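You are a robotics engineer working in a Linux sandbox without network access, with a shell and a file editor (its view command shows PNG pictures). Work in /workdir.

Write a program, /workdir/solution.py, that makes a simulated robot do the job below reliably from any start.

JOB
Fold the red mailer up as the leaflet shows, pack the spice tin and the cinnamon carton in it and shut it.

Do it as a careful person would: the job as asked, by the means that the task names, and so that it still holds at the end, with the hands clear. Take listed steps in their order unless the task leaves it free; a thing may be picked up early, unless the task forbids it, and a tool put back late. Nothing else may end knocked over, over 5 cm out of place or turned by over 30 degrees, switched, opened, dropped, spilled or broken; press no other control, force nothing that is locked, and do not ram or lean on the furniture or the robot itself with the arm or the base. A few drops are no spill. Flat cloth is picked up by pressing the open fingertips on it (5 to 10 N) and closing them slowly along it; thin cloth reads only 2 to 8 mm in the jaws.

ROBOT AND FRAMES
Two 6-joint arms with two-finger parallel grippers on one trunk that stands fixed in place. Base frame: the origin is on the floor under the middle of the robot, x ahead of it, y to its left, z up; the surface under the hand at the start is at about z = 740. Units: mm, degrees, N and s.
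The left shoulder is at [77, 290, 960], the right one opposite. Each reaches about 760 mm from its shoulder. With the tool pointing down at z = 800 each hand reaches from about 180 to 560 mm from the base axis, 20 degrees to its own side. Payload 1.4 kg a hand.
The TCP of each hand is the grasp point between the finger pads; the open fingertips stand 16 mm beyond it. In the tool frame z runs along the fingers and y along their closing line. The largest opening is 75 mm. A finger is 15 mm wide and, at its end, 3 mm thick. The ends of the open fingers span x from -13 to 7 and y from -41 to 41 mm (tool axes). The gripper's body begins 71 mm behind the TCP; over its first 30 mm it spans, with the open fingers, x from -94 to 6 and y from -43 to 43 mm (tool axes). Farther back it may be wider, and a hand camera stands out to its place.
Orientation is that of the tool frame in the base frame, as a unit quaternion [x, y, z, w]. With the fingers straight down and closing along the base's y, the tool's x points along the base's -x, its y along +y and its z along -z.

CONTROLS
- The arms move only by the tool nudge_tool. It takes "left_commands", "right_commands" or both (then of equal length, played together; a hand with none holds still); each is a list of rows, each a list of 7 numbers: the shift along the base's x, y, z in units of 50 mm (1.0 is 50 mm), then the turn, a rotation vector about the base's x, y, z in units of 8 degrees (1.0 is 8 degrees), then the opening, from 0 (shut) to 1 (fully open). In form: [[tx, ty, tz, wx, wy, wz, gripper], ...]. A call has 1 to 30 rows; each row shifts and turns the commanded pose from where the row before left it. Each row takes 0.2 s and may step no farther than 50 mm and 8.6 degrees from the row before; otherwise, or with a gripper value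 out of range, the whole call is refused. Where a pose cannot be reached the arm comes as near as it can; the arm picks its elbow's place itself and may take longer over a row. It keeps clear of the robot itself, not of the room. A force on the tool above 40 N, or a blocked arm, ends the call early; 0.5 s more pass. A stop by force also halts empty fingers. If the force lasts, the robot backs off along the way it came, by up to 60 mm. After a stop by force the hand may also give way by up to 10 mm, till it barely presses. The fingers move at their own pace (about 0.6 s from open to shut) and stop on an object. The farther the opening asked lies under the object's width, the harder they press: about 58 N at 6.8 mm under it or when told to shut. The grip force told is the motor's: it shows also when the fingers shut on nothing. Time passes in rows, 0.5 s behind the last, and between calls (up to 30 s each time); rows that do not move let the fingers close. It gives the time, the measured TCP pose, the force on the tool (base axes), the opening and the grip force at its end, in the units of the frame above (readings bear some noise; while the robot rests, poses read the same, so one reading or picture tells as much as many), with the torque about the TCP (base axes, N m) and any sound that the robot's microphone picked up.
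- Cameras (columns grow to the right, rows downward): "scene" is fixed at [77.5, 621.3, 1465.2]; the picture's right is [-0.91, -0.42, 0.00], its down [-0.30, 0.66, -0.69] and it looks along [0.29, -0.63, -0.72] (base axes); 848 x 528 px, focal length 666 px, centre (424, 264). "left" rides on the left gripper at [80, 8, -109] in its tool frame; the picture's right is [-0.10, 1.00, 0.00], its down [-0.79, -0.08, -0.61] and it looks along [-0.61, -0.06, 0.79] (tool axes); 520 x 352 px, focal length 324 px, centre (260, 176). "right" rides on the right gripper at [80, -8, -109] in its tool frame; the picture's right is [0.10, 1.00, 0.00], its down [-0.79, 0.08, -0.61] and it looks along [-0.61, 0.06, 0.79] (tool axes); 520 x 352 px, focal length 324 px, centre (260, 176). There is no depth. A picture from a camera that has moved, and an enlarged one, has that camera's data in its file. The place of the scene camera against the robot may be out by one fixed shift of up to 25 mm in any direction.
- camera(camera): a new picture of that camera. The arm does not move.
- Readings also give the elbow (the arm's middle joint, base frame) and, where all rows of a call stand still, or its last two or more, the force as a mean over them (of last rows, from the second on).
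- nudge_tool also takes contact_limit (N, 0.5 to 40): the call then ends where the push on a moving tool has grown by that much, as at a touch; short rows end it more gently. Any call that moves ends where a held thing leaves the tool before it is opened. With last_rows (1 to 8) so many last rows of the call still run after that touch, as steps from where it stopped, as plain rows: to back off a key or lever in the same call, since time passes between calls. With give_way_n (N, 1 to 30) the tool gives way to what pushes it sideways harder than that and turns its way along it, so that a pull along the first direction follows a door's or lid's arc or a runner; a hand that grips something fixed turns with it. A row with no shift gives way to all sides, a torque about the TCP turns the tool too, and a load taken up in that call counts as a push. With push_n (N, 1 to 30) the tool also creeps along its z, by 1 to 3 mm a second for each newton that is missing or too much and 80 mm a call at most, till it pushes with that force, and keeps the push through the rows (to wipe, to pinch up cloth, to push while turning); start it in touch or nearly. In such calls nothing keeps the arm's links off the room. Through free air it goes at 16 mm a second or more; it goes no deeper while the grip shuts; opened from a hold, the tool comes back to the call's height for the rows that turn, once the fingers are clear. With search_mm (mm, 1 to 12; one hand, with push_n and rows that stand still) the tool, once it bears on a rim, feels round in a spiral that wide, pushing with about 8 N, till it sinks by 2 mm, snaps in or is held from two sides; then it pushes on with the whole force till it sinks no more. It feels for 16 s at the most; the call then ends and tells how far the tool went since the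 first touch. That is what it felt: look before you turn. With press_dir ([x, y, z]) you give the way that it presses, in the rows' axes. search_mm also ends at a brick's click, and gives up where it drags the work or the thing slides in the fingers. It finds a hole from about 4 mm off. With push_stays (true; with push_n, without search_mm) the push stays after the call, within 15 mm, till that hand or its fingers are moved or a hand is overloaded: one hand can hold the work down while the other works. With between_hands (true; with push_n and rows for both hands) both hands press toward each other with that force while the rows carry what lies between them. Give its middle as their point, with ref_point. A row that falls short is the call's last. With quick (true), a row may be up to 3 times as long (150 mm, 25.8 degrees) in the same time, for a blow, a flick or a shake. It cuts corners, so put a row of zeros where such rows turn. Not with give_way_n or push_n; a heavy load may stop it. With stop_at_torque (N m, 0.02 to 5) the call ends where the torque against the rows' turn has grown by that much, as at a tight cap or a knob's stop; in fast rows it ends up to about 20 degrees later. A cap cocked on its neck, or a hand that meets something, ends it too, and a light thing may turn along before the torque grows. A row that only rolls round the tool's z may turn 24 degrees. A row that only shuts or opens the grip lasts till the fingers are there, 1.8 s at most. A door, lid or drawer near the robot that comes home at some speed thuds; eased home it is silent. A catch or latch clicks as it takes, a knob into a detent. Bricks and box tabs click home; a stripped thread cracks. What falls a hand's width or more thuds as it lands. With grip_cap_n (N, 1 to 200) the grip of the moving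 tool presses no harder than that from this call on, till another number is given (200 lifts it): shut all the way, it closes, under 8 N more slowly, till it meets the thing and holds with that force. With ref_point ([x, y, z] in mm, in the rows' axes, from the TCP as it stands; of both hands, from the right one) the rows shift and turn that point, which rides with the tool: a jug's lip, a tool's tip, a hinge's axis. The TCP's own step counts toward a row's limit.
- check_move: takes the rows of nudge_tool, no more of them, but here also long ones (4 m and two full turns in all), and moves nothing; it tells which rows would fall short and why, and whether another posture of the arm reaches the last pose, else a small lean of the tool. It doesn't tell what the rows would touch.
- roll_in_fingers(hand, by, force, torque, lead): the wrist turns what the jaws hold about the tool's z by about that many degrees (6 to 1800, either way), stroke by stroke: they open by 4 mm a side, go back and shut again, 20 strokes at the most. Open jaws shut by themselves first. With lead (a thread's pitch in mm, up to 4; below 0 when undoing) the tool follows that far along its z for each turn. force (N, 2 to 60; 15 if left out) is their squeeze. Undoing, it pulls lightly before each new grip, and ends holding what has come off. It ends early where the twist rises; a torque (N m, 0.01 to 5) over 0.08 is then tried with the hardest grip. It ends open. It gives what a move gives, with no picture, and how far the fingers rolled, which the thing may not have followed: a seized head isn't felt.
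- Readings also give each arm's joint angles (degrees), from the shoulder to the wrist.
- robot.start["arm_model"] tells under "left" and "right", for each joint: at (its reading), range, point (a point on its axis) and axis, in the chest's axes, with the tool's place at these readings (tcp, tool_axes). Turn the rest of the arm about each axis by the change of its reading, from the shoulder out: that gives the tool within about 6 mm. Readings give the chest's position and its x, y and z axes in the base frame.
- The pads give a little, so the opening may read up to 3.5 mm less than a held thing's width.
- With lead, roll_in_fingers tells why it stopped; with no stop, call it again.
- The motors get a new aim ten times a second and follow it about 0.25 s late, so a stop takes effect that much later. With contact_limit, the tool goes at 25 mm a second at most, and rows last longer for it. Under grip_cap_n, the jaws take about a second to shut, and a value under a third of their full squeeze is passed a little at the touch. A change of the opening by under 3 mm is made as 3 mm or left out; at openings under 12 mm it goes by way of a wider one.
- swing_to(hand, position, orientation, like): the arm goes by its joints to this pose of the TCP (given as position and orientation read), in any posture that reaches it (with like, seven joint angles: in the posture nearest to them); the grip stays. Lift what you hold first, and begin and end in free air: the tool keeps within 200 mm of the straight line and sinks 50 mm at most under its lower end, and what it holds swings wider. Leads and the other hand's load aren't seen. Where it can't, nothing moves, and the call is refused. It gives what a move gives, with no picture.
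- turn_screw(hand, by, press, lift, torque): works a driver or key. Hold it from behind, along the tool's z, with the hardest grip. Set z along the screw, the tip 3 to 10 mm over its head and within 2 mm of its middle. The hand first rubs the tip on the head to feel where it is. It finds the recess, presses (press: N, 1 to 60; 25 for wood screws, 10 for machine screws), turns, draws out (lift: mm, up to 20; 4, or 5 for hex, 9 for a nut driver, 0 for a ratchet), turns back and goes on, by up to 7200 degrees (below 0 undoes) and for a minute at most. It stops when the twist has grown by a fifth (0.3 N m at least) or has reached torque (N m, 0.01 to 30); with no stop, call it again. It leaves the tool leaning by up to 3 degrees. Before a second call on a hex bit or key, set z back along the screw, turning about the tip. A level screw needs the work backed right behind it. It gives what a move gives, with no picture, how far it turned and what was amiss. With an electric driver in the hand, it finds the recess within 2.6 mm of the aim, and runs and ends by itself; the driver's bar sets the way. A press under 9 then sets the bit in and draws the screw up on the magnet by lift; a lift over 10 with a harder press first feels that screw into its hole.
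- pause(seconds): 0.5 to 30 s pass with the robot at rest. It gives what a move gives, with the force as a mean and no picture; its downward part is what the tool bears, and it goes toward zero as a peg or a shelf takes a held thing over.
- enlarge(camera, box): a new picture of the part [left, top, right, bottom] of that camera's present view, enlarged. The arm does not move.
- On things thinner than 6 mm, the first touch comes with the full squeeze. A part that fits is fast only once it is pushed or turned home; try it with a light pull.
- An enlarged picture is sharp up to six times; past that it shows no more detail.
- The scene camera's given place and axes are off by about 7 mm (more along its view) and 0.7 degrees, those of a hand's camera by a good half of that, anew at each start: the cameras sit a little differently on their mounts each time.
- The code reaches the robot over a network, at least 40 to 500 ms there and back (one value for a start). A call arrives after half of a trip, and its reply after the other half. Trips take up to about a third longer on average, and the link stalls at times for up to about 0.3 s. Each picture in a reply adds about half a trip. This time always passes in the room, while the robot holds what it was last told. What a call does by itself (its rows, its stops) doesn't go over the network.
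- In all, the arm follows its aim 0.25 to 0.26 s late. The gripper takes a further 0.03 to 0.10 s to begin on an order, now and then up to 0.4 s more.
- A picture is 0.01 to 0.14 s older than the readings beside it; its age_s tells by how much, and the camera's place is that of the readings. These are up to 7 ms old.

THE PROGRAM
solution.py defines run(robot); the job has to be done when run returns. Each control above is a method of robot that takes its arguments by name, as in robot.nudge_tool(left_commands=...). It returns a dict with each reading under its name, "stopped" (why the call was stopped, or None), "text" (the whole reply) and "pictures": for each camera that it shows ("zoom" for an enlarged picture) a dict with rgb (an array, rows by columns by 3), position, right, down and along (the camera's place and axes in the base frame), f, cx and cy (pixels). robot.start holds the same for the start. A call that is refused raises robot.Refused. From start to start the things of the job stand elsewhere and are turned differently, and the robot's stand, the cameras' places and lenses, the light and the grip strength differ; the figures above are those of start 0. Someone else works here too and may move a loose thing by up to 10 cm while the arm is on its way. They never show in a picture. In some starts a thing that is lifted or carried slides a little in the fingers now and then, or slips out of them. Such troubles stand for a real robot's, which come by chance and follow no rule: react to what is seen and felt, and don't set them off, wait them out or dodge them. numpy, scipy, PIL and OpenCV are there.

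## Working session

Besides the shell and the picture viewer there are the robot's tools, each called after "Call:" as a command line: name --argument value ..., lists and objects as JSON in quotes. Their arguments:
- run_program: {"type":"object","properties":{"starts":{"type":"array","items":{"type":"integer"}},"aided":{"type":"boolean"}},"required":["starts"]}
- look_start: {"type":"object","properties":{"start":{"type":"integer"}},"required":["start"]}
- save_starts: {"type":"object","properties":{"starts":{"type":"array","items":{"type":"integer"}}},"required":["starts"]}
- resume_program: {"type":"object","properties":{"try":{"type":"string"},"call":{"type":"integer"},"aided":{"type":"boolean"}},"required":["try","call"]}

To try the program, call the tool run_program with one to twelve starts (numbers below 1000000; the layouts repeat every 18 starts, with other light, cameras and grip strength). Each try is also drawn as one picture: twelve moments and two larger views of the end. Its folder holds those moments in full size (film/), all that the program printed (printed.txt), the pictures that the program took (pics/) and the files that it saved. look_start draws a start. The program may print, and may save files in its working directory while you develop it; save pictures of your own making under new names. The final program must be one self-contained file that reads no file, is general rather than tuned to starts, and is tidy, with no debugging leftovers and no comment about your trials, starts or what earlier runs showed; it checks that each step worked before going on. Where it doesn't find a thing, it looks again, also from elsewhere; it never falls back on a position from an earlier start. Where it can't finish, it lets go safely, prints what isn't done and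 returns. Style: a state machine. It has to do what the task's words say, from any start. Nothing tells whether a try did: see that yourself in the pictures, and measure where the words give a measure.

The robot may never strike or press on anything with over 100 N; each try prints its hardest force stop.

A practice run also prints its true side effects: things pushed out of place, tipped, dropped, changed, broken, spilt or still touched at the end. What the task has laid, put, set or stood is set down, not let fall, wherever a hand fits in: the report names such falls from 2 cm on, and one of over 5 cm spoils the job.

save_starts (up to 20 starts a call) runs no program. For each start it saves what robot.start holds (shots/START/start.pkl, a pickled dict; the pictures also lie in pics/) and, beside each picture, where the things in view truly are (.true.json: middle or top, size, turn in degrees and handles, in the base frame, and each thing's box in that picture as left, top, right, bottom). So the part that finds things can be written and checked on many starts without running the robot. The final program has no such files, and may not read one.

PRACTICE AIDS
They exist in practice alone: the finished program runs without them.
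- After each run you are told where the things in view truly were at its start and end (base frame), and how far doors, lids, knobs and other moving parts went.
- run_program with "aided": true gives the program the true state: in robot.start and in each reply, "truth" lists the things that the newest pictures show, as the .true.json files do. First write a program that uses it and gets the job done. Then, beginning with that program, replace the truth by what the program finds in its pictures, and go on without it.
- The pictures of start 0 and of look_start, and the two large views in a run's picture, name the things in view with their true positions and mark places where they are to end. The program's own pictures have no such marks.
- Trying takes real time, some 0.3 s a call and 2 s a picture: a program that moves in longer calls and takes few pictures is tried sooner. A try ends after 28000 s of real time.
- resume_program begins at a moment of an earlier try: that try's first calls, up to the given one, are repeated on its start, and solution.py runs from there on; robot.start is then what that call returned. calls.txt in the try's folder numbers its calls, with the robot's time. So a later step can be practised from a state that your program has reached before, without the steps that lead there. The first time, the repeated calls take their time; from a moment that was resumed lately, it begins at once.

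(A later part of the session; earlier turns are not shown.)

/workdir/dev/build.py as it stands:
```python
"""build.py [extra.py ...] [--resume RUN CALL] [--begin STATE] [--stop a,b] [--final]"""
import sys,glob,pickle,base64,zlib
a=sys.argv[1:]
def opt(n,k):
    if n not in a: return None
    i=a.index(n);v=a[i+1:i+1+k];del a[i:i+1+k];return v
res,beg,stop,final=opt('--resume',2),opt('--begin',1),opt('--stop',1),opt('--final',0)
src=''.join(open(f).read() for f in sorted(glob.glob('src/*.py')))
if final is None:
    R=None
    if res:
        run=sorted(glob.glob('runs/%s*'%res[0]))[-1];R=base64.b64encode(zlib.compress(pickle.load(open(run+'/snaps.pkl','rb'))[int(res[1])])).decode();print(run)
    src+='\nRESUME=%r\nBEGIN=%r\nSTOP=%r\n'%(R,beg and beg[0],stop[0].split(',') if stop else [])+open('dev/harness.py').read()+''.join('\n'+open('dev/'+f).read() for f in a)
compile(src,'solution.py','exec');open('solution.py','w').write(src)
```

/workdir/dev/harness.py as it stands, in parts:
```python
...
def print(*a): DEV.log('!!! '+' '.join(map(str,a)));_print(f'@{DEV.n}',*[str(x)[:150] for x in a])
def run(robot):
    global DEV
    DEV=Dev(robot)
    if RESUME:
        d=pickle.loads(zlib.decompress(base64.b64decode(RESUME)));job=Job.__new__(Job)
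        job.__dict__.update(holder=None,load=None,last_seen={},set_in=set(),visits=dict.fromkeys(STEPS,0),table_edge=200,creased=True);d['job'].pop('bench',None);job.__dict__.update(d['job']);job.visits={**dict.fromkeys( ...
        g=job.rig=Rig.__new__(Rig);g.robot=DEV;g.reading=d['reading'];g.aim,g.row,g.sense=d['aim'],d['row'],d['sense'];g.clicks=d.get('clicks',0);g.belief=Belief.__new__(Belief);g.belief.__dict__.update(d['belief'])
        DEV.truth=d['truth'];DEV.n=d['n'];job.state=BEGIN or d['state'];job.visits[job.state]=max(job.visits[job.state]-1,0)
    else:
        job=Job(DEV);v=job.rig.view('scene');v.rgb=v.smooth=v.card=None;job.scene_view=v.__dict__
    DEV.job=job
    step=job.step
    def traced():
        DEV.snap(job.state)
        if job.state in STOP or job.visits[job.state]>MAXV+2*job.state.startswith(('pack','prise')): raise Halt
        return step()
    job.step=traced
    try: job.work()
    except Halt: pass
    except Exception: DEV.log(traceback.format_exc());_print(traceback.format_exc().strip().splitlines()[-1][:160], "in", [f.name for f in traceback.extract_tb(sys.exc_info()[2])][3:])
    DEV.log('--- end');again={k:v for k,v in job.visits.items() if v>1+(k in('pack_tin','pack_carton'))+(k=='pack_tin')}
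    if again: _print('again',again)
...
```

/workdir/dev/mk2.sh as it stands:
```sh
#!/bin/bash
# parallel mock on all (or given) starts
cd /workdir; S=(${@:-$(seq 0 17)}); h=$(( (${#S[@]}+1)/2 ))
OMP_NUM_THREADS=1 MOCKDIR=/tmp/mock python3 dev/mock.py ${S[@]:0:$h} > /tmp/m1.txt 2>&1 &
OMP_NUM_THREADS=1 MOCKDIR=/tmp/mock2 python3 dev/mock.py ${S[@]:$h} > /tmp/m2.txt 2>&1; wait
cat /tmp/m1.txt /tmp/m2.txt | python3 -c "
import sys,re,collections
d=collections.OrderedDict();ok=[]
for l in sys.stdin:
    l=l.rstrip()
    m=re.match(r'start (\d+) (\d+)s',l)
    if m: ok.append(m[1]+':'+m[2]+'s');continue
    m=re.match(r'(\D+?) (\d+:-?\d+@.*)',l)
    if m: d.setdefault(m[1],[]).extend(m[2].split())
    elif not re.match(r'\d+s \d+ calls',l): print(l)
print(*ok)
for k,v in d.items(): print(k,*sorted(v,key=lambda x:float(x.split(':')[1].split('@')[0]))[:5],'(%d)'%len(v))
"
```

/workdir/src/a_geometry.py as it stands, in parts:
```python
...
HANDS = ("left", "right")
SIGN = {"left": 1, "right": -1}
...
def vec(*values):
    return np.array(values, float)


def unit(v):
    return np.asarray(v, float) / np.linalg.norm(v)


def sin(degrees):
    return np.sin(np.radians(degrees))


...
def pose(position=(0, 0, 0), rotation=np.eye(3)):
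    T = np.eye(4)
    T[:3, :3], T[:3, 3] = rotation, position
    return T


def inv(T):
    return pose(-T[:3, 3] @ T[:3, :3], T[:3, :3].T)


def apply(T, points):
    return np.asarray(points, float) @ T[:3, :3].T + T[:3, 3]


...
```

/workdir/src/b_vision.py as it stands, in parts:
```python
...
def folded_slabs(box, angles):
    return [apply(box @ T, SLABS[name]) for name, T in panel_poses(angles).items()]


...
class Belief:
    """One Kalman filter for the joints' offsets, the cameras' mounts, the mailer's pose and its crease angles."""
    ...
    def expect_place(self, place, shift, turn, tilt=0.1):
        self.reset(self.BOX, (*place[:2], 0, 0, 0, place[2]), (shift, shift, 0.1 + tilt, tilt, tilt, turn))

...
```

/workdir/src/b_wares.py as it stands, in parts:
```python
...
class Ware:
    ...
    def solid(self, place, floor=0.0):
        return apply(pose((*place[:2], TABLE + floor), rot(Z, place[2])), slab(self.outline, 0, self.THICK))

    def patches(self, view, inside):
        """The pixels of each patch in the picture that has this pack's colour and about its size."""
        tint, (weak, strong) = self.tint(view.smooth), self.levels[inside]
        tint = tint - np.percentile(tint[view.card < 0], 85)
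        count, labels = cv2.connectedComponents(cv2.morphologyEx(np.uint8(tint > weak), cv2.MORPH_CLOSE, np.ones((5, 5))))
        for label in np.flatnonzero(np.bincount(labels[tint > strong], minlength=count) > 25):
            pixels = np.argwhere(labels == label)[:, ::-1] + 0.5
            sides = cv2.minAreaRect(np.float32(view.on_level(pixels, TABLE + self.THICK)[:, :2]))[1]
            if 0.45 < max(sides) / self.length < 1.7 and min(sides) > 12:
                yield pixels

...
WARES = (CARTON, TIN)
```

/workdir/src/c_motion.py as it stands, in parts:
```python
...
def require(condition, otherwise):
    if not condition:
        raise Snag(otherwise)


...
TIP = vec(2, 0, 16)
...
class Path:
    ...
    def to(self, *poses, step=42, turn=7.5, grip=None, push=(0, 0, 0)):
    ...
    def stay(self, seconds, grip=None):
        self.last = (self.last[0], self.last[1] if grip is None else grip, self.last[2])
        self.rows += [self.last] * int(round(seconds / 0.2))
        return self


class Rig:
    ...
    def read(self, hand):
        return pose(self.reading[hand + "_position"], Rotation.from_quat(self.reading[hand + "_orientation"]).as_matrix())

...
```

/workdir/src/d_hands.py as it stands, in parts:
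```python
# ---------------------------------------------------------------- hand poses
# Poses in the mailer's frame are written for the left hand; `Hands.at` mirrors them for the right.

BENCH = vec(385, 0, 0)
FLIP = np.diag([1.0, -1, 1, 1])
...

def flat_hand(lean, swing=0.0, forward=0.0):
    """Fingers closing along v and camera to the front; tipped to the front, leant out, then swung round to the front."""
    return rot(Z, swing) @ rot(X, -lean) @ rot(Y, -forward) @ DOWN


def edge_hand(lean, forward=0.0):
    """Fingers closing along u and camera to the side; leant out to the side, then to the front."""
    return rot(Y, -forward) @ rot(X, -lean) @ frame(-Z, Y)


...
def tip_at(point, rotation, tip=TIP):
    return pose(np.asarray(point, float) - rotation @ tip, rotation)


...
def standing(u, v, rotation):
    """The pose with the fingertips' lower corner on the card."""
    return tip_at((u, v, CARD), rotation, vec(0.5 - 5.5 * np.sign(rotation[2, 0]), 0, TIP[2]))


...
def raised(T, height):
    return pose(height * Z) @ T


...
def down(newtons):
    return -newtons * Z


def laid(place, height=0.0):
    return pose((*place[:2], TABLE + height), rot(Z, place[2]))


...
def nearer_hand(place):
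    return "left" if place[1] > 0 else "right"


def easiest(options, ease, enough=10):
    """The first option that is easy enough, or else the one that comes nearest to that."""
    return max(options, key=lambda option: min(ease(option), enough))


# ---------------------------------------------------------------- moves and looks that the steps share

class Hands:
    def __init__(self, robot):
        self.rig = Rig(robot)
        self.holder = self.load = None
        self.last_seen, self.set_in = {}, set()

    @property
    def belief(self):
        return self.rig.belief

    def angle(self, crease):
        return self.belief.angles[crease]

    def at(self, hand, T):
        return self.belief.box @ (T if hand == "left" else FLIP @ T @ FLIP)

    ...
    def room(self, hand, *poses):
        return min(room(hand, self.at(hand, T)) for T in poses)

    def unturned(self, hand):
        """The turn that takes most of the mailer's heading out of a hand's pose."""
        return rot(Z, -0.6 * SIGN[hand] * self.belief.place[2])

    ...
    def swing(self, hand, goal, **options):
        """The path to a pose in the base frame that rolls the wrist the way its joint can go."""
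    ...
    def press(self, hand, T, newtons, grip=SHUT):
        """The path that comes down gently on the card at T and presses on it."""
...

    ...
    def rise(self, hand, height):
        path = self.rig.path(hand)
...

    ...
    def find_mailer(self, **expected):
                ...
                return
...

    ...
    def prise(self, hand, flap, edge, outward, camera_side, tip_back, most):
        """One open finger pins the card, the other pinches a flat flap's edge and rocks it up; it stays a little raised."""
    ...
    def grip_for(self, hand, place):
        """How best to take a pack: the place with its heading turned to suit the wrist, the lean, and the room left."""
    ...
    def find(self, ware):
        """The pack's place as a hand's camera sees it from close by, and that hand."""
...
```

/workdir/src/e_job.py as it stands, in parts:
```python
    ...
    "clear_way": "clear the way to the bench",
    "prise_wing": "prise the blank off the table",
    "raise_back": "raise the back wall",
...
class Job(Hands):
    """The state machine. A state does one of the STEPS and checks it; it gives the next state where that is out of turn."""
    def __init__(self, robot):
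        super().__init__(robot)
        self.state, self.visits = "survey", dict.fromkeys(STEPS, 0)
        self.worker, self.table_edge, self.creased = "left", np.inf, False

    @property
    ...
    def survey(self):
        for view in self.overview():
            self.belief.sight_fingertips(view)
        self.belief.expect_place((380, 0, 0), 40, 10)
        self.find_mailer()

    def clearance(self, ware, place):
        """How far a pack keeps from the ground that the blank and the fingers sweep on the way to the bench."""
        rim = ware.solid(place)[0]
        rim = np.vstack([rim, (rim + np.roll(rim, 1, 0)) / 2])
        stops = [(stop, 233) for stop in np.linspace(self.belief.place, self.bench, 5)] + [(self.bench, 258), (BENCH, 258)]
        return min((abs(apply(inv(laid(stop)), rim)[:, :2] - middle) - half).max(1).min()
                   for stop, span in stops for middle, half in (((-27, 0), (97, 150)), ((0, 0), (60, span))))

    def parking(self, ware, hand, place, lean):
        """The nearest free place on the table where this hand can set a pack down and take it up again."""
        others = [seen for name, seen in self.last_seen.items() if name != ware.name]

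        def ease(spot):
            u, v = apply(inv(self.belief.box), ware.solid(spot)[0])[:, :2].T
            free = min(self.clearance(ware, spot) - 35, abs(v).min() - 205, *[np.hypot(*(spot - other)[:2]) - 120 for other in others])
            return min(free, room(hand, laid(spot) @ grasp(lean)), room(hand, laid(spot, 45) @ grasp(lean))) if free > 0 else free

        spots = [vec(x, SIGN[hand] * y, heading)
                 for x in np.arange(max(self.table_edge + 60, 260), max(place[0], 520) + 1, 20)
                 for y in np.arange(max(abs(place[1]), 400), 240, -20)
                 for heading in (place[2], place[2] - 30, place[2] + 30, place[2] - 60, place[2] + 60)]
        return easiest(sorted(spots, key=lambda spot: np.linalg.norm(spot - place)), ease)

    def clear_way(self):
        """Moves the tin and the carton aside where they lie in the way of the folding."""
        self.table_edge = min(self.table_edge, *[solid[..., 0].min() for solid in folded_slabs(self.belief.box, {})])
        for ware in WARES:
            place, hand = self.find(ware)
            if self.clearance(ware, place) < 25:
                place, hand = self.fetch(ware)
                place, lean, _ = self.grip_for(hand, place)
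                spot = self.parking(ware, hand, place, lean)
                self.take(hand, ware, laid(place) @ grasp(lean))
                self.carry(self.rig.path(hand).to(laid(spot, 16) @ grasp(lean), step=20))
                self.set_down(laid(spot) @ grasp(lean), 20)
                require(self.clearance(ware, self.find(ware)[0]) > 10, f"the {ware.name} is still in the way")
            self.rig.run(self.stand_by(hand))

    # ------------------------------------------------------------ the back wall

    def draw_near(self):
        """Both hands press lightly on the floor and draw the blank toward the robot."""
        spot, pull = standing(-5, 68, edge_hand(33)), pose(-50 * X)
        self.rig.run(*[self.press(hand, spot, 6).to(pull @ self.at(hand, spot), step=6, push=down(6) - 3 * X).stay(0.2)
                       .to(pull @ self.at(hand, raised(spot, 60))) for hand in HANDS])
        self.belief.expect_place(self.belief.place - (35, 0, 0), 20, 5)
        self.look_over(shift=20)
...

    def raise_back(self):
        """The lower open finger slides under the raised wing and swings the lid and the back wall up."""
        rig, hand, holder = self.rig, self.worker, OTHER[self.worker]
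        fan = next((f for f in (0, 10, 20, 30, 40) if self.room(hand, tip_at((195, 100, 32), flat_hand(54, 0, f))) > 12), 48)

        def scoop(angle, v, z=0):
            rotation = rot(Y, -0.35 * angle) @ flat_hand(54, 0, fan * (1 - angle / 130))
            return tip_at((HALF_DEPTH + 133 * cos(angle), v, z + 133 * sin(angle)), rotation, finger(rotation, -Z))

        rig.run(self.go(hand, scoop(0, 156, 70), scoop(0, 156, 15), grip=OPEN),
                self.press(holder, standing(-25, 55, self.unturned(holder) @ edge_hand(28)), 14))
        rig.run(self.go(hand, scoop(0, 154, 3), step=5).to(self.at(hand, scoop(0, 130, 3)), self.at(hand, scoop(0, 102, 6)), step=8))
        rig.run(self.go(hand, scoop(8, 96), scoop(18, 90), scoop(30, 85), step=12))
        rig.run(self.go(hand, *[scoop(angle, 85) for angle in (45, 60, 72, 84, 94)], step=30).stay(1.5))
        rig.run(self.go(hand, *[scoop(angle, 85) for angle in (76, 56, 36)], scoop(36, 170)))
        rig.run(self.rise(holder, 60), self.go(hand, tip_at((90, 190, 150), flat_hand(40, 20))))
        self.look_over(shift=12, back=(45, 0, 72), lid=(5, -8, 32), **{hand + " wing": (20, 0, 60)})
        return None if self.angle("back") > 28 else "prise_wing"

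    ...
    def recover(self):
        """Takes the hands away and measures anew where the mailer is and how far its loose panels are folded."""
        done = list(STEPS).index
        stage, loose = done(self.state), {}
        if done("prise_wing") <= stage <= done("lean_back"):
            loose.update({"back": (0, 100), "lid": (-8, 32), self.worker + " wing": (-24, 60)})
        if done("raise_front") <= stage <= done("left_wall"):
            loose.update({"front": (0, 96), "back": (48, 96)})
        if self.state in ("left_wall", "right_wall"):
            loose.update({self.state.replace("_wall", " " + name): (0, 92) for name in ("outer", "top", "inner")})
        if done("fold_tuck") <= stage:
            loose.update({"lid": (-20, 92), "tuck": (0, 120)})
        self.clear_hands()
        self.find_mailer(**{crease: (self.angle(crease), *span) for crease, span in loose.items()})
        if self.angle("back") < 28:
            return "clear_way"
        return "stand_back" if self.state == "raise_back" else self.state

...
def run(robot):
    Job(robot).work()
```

```bash
cd /workdir; python3 - <<'E'
p='src/d_hands.py';s=open(p).read()
s=s.replace('''def flat_hand(lean, swing=0.0, forward=0.0):''','''def sided(hand, T):
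    return T if hand == "left" else FLIP @ T @ FLIP


def flat_hand(lean, swing=0.0, forward=0.0):''')
s=s.replace("`Hands.at` mirrors them for the right","`sided` mirrors them for the right")
s=s.replace("return self.belief.box @ (T if hand == \"left\" else FLIP @ T @ FLIP)","return self.belief.box @ sided(hand, T)")
s=s.replace('''    return max(options, key=lambda option: min(ease(option), enough))
''','''    return max(options, key=lambda option: min(ease(option), enough))


def wing_reach(place):
    """With the flat blank at this place: the hand nearer to a wing, how far it tips back to prise it, and the room left."""
    def ease(tip_back):
        return min(room(hand, laid(place) @ sided(hand, tip_at((190, 110, 12), flat_hand(-rock, 0, tip_back)))) for rock in (0, 22))

    hand = min(HANDS, key=lambda side: np.linalg.norm(apply(laid(place), (190, SIGN[side] * 143, 0))[:2] - (77, SIGN[side] * 290)))
    tip_back = easiest((5, 12, 20), ease, 5)
    return hand, tip_back, ease(tip_back)


def handiness(place):
    """Above 0 where the flat blank has a wing within reach and leaves both hands room in front of the trunk."""
    return min(wing_reach(place)[2] - 5, (place[0] - 215 * abs(sin(place[2])) - 230) / 2)
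''')
open(p,'w').write(s)
p='src/e_job.py';s=open(p).read()
s=s.replace('''    "prise_wing": "prise''','''    "lay_blank": "lay the blank within reach",
    "prise_wing": "prise''')
s=s.replace('''        self.worker, self.table_edge, self.creased = "left", np.inf, False
''','''        self.worker, self.creased, self.near_edge, self.far_edge = "left", False, None, None
''')
s=s.replace("self.table_edge = min(self.table_edge, *[solid[..., 0].min() for solid in folded_slabs(self.belief.box, {})])\n        ","")
s=s.replace("self.table_edge","self.near_edge")
s=s.replace('''        self.find_mailer()

    def clearance''','''        self.find_mailer()
        xs = np.hstack([solid[0, :, 0] for solid in folded_slabs(self.belief.box, {})])
        self.near_edge, self.far_edge = xs.min(), xs.max()

    def blank_place(self):
        """Where the flat blank is to lie: moved no more than it has to be, and hardly beyond the edges of where it lay."""
        place = self.belief.place
        square = vec(max(min(self.far_edge - 280, 335), self.near_edge + 35), 0.4 * place[1], 0)
        return place if handiness(place) > 0 else easiest(np.linspace(place, square, 6), handiness, 6)

    def clearance''')
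old=s[s.index("    def clearance(self, ware, place):"):s.index("    def parking(")]
new='''    def sweep(self):
        """The ground that the blank and the fingers pass over on the way to the bench: rectangles by pose, middle and half size."""
        blank_place, body, flaps = self.blank_place(), ((-27, 0), (97, 150)), ((0, 0), (60, 233))
        lid, fingers = ((185, 0), (40, 123)), ((0, 0), (60, 258))
        stages = ((np.linspace(self.belief.place, blank_place, 4), (body, flaps, lid)),
                  (np.linspace(blank_place, self.bench, 5), (body, flaps)), ((self.bench, BENCH), (body, fingers)))
        return [(laid(stop), *part) for stops, parts in stages for stop in stops for part in parts]

'''
s=s.replace(old,new)
s=s.replace('''    def parking(self, ware, hand, place, lean):''','''    def parking(self, ware, hand, place, lean, sweep):''')
s=s.replace("self.clearance(ware, spot) - 35","ware.clearance(spot, sweep) - 35")
s=s.replace('''        for ware in WARES:
            place, hand = self.find(ware)
            if self.clearance(ware, place) < 25:''','''        sweep = self.sweep()
        for ware in WARES:
            place, hand = self.find(ware)
            if ware.clearance(place, sweep) < 25:''')
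s=s.replace("self.parking(ware, hand, place, lean)","self.parking(ware, hand, place, lean, sweep)")
s=s.replace("require(self.clearance(ware, self.find(ware)[0]) > 10,","require(ware.clearance(self.find(ware)[0], sweep) > 10,")
old=s[s.index("    # ------------------------------------------------------------ the back wall"):s.index("    def raise_back(self):")]
new='''    def hover(self):
        self.rig.run(*[self.swing(hand, self.at(hand, tip_at((-10, 130, 150), self.unturned(hand) @ edge_hand(15)))) for hand in HANDS])

    def lay_blank(self):
        """Both hands press lightly on the flat blank and drag it. It trails the fingers, so they go a little farther."""
        rig, start, goal = self.rig, self.belief.place, self.blank_place()
        if handiness(start) > 0:
            return None
        spots = easiest([{hand: standing(u, 68, self.unturned(hand) @ edge_hand(30)) for hand in HANDS} for u in (-5, 30, 90, 160)],
                        lambda option: min(self.room(hand, T, raised(T, 70)) for hand, T in option.items()))
        self.hover()
        rig.run(*[self.press(hand, spots[hand], 6) for hand in HANDS])
        paths = [rig.path(hand) for hand in HANDS]
        for path in paths:
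            begin = path.last[0]
            shift = apply(laid(goal) @ inv(self.belief.box), apply(begin, TIP)) - apply(begin, TIP)
            for share in np.linspace(0, 1, 20):
                path.to(pose(share * (shift + 14 * unit(shift))) @ begin, push=down(6) + 3 * unit(shift))
        rig.run(*[path.stay(0.6) for path in paths])
        rig.run(*[self.rise(hand, 60) for hand in HANDS])
        self.belief.expect_place(goal, 30, 10)
        self.find_mailer()
        return "lay_blank"

    # ------------------------------------------------------------ the back wall

    def prise_wing(self):
        self.worker, tip_back, _ = wing_reach(self.belief.place)
        self.hover()
        self.prise(self.worker, self.worker + " wing", vec(190, 143.3, 0), Y, -X, tip_back, 40)

'''
s=s.replace(old,new)
s=s.replace('''        if self.angle("back") < 28:
            return "clear_way"''','''        if self.angle("back") < 28:
            return "clear_way" if stage else "survey"''')
open(p,'w').write(s)
p='src/b_wares.py';s=open(p).read()
s=s.replace('''    def patches(self, view, inside):''','''    def clearance(self, place, rectangles):
        rim = self.solid(place)[0]
        rim = np.vstack([rim, (rim + np.roll(rim, 1, 0)) / 2])
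        return min((abs(apply(inv(T), rim)[:, :2] - middle) - half).max(1).min() for T, middle, half in rectangles)

    def patches(self, view, inside):''')
open(p,'w').write(s)
p='dev/harness.py';s=open(p).read()
s=s.replace("table_edge=200,","near_edge=d['job'].get('table_edge',200),far_edge=600,")
open(p,'w').write(s)
E
cat > dev/a11.py <<'E'
import glob,pickle,json,numpy as np
exec(''.join(open(f).read() for f in sorted(glob.glob('/workdir/src/*.py'))))
np.set_printoptions(precision=0,suppress=True)
for n in range(18):
    tr={t['name']:t for c in('scene','left','right') for t in json.load(open(f'/workdir/shots/{n}/pics/000_{c}.true.json'))['things']}
    m=tr['red mailer'];pl=vec(*m['centre'][:2],m['yaw']+90)
    j=Job.__new__(Job);j.rig=type('R',(),{})();j.rig.belief=Belief({});j.belief.expect_place(pl,1,1);j.last_seen={}
    xs=np.hstack([s[0,:,0] for s in folded_slabs(j.belief.box,{})]);j.near_edge,j.far_edge=xs.min(),xs.max()
    b=j.blank_place();sw=j.sweep();t=f'{n} {pl} h{handiness(pl):.0f} '+(f'-> {b} h{handiness(b):.0f} ' if handiness(pl)<=0 else '')+f'{wing_reach(b)[:2]} '
    for w in WARES:
        p=vec(*tr[w.name]['centre'][:2],tr[w.name]['yaw']);c=w.clearance(p,sw);t+=f'| {w.name[:5]} {c:.0f} '
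        if c<25:
            h=nearer_hand(p);q,lean,e=j.grip_for(h,p);s=j.parking(w,h,q,lean,sw);t+=f'{q} e{e:.0f}->{s} c{w.clearance(s,sw):.0f} '
    print(t)
E
python3 dev/a11.py
```

```text
0 [329. -13.  10.] h11 ('left', 20) | cinna 70 | spice 64 
1 [302. -53. -16.] h6 ('right', 5) | cinna 22 [ 423. -343.  -88.] e26->[ 420. -380.  -88.] c54 | spice -29 [483. 158. -15.] e26->[520. 320. -15.] c47 
2 [276.  40.  21.] h-16 -> [288.  26.   8.] h10 ('left', 5) | cinna -25 [ 405. -292.  107.] e12->[ 400. -360.   47.] c47 | spice 55 
3 [373.  64.  -2.] h2 ('left', 20) | cinna -11 [ 507. -249.  344.] e26->[ 506. -340.  344.] c46 | spice 47 
4 [432.  31.  11.] h-22 -> [335.  12.   0.] h7 ('left', 20) | cinna 64 | spice 35 
5 [308.  69. -16.] h8 ('right', 20) | cinna -4 [ 338. -305.   39.] e26->[ 340. -340.    9.] c52 | spice 34 
6 [307.  46. -16.] h4 ('right', 12) | cinna -27 [ 410. -252.   13.] e26->[ 400. -340.   13.] c48 | spice 29 
7 [309.   7. -20.] h3 ('right', 5) | cinna -5 [ 341. -311.   76.] e26->[ 340. -360.   46.] c48 | spice -19 [447. 278.  23.] e26->[440. 340.  -7.] c51 
8 [352. -23.  35.] h-1 -> [349. -20.  28.] h8 ('left', 12) | cinna 34 | spice -17 [304. 250. -39.] e12->[320. 340.  -9.] c50 
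9 [291.  43.  -7.] h0 ('right', 12) | cinna 38 | spice 12 [266. 325. 344.] e2->[280. 360. 344.] c48 
10 [ 279. -103.   32.] h-32 -> [284. -54.   6.] h13 ('left', 20) | cinna 11 [ 358. -394.  308.] e26->[ 380. -400.  368.] c52 | spice -35 [295. 206. -59.] e24->[320. 340.   1.] c55 
11 [355. 101.  -9.] h14 ('left', 20) | cinna -15 [ 456. -301.   80.] e26->[ 498. -320.   50.] c48 | spice 91 
12 [424.  91.  18.] h-2 -> [371.  58.   7.] h8 ('left', 20) | cinna 60 | spice 103 
13 [464.  43. -12.] h-53 -> [356.  17.   0.] h-1 ('left', 20) | cinna 61 | spice 60 
14 [305. -51. -20.] h1 ('right', 5) | cinna 57 | spice 21 [480. 305. -11.] e26->[480. 340. -11.] c49 
15 [335.   3. -20.] h8 ('right', 12) | cinna 27 | spice 12 [456. 318.  62.] e26->[460. 360.  62.] c54 
16 [279. 127.  34.] h-36 -> [281.  66.   7.] h13 ('left', 5) | cinna -2 [ 241. -218.   13.] e1->[ 260. -300.  -47.] c49 | spice 105 
17 [ 380. -160.   -4.] h1 ('right', 12) | cinna 110 | spice -43 [325. 228. -57.] e26->[330. 340.   3.] c54 
```

```bash
cd /workdir; python3 - <<'E'
p='src/d_hands.py';s=open(p).read()
s=s.replace('''    tip_back = easiest((5, 12, 20), ease, 5)
    return hand, tip_back, ease(tip_back)
''','''    return hand, easiest((5, 12, 20), ease, 6), max(map(ease, (5, 12, 20)))
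''')
open(p,'w').write(s)
p='src/e_job.py';s=open(p).read()
old=s[s.index("        square = vec(max(min(self.far_edge"):s.index("    def sweep(self):")]
new='''        if handiness(place) > 0:
            return place
        options = [vec(x, place[1] + shift, place[2] * share) for x in np.arange(self.far_edge - 280, self.near_edge + 34, -15)
                   for shift in (0, -30, 30, -60, 60) for share in (1, 0.75, 0.5, 0.25, 0)]
        return easiest(sorted(options, key=lambda option: np.linalg.norm((option - place) * (1, 1, 2))), handiness, 7)

'''
s=s.replace(old,new)
s=s.replace('''        if handiness(start) > 0:
            return None''','''        if handiness(start) > 0 or self.visits["lay_blank"] > 4:
            return None''')
open(p,'w').write(s)
E
python3 dev/a11.py | cut -c1-150 | grep -e '->.*h.*(' | grep -E '^[0-9]+ \[[^]]*\] h-'; python3 dev/a11.py | awk '{print $1,$5,$6}' | tr '\n' ';'; python3 dev/build.py; dev/mk2.sh 16 10 2 13 | head -40
```

```text
2 [276.  40.  21.] h-16 -> [296.  40.  10.] h13 ('left', 5) | cinna -25 [ 405. -292.  107.] e12->[ 400. -360.   47.] c47 | spice 53 
4 [432.  31.  11.] h-22 -> [379.  61.  11.] h8 ('left', 20) | cinna 64 | spice 17 [591. 270. 326.] e15->[591. 320. 356.] c64 
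8 [352. -23.  35.] h-1 -> [353. -23.  26.] h14 ('left', 12) | cinna 34 | spice -17 [304. 250. -39.] e12->[320. 340.  -9.] c50 
10 [ 279. -103.   32.] h-32 -> [ 285. -103.    8.] h13 ('right', 5) | cinna 6 [ 358. -394.  308.] e26->[ 420. -400.  368.] c52 | spice -25 [295. 206. 
12 [424.  91.  18.] h-2 -> [400.  91.  18.] h9 ('left', 20) | cinna 60 | spice 103 
13 [464.  43. -12.] h-53 -> [381. 103.  -0.] h7 ('left', 20) | cinna 61 | spice 42 
16 [279. 127.  34.] h-36 -> [282. 127.   8.] h10 ('left', 5) | cinna 12 [ 241. -218.   13.] e1->[ 260. -280.  -47.] c46 | spice 105 
0 h11 ('left',;1 h6 ('right',;2 h-16 ->;3 h2 ('left',;4 h-22 ->;5 h8 ('right',;6 h9 ('right',;7 h3 ('right',;8 h-1 ->;9 h14 ('right',;10 32.] h-32;11 h14 ('left',;12 h-2 ->;13 h-53 ->;14 h1 ('right',;15 h16 ('right',;16 h-36 ->;17 -4.] h19;start 16 @319 The mailer is folded, packed and shut.
again {'lay_blank': 2, 'pack_carton': 3}
start 10 @330 The mailer is folded, packed and shut.
again {'lay_blank': 2, 'pack_tight': 2}
start 2 @317 The mailer is folded, packed and shut.
again {'lay_blank': 2, 'pack_tight': 2}
start 13 @314 The mailer is folded, packed and shut.
again {'lay_blank': 2, 'pack_carton': 3}

raise_front/scoop_front left plate 16:1@123 10:1@133 2:1@123 (3)
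left_wall/lock_wall/prop_back left leaflet 16:7@153 10:9@163 (2)
pack_tin/pack/fetch/find/close_look left lid 2:4@205 16:5@207 10:5@215 13:6@195 (4)
pack_tin/pack/slide left lid 10:1@218 16:3@210 2:3@208 13:5@198 (4)
pack_carton/pack/put_in right lid 13:7@217 2:9@223 16:10@225 (3)
pack_carton/pack/put_in/set_down right lid 16:0@227 10:0@235 2:0@225 13:0@219 (4)
pack_carton/pack/fetch/find/close_look right lid 13:2@207 16:4@229 2:5@227 10:7@237 (4)
pack_carton/pack/slide right lid 13:2@224 16:4@232 (2)
pack_tight/pack/fetch/find/close_look left lid 2:5@230 16:6@237 13:7@229 (3)
pack_tight/pack/fetch/find/close_look right lid 10:8@240 (1)
prise_wing/prise left reach 13:10@47 (1)
centre/leave_wing left reach 13:-1@72 (1)
raise_front left lid 13:7@120 (1)
```

```bash
cd /workdir; sed -i 's/(option - place) \* (1, 1, 2)/(option - place) * (1, 1.6, 2)/' src/e_job.py; python3 dev/a11.py | grep -E '^(4|13) ' | cut -c1-120; python3 dev/build.py
```

```text
4 [432.  31.  11.] h-22 -> [364.  31.  11.] h8 ('left', 20) | cinna 64 | spice 31 
13 [464.  43. -12.] h-53 -> [366.  73.  -0.] h8 ('left', 20) | cinna 61 | spice 52 
```

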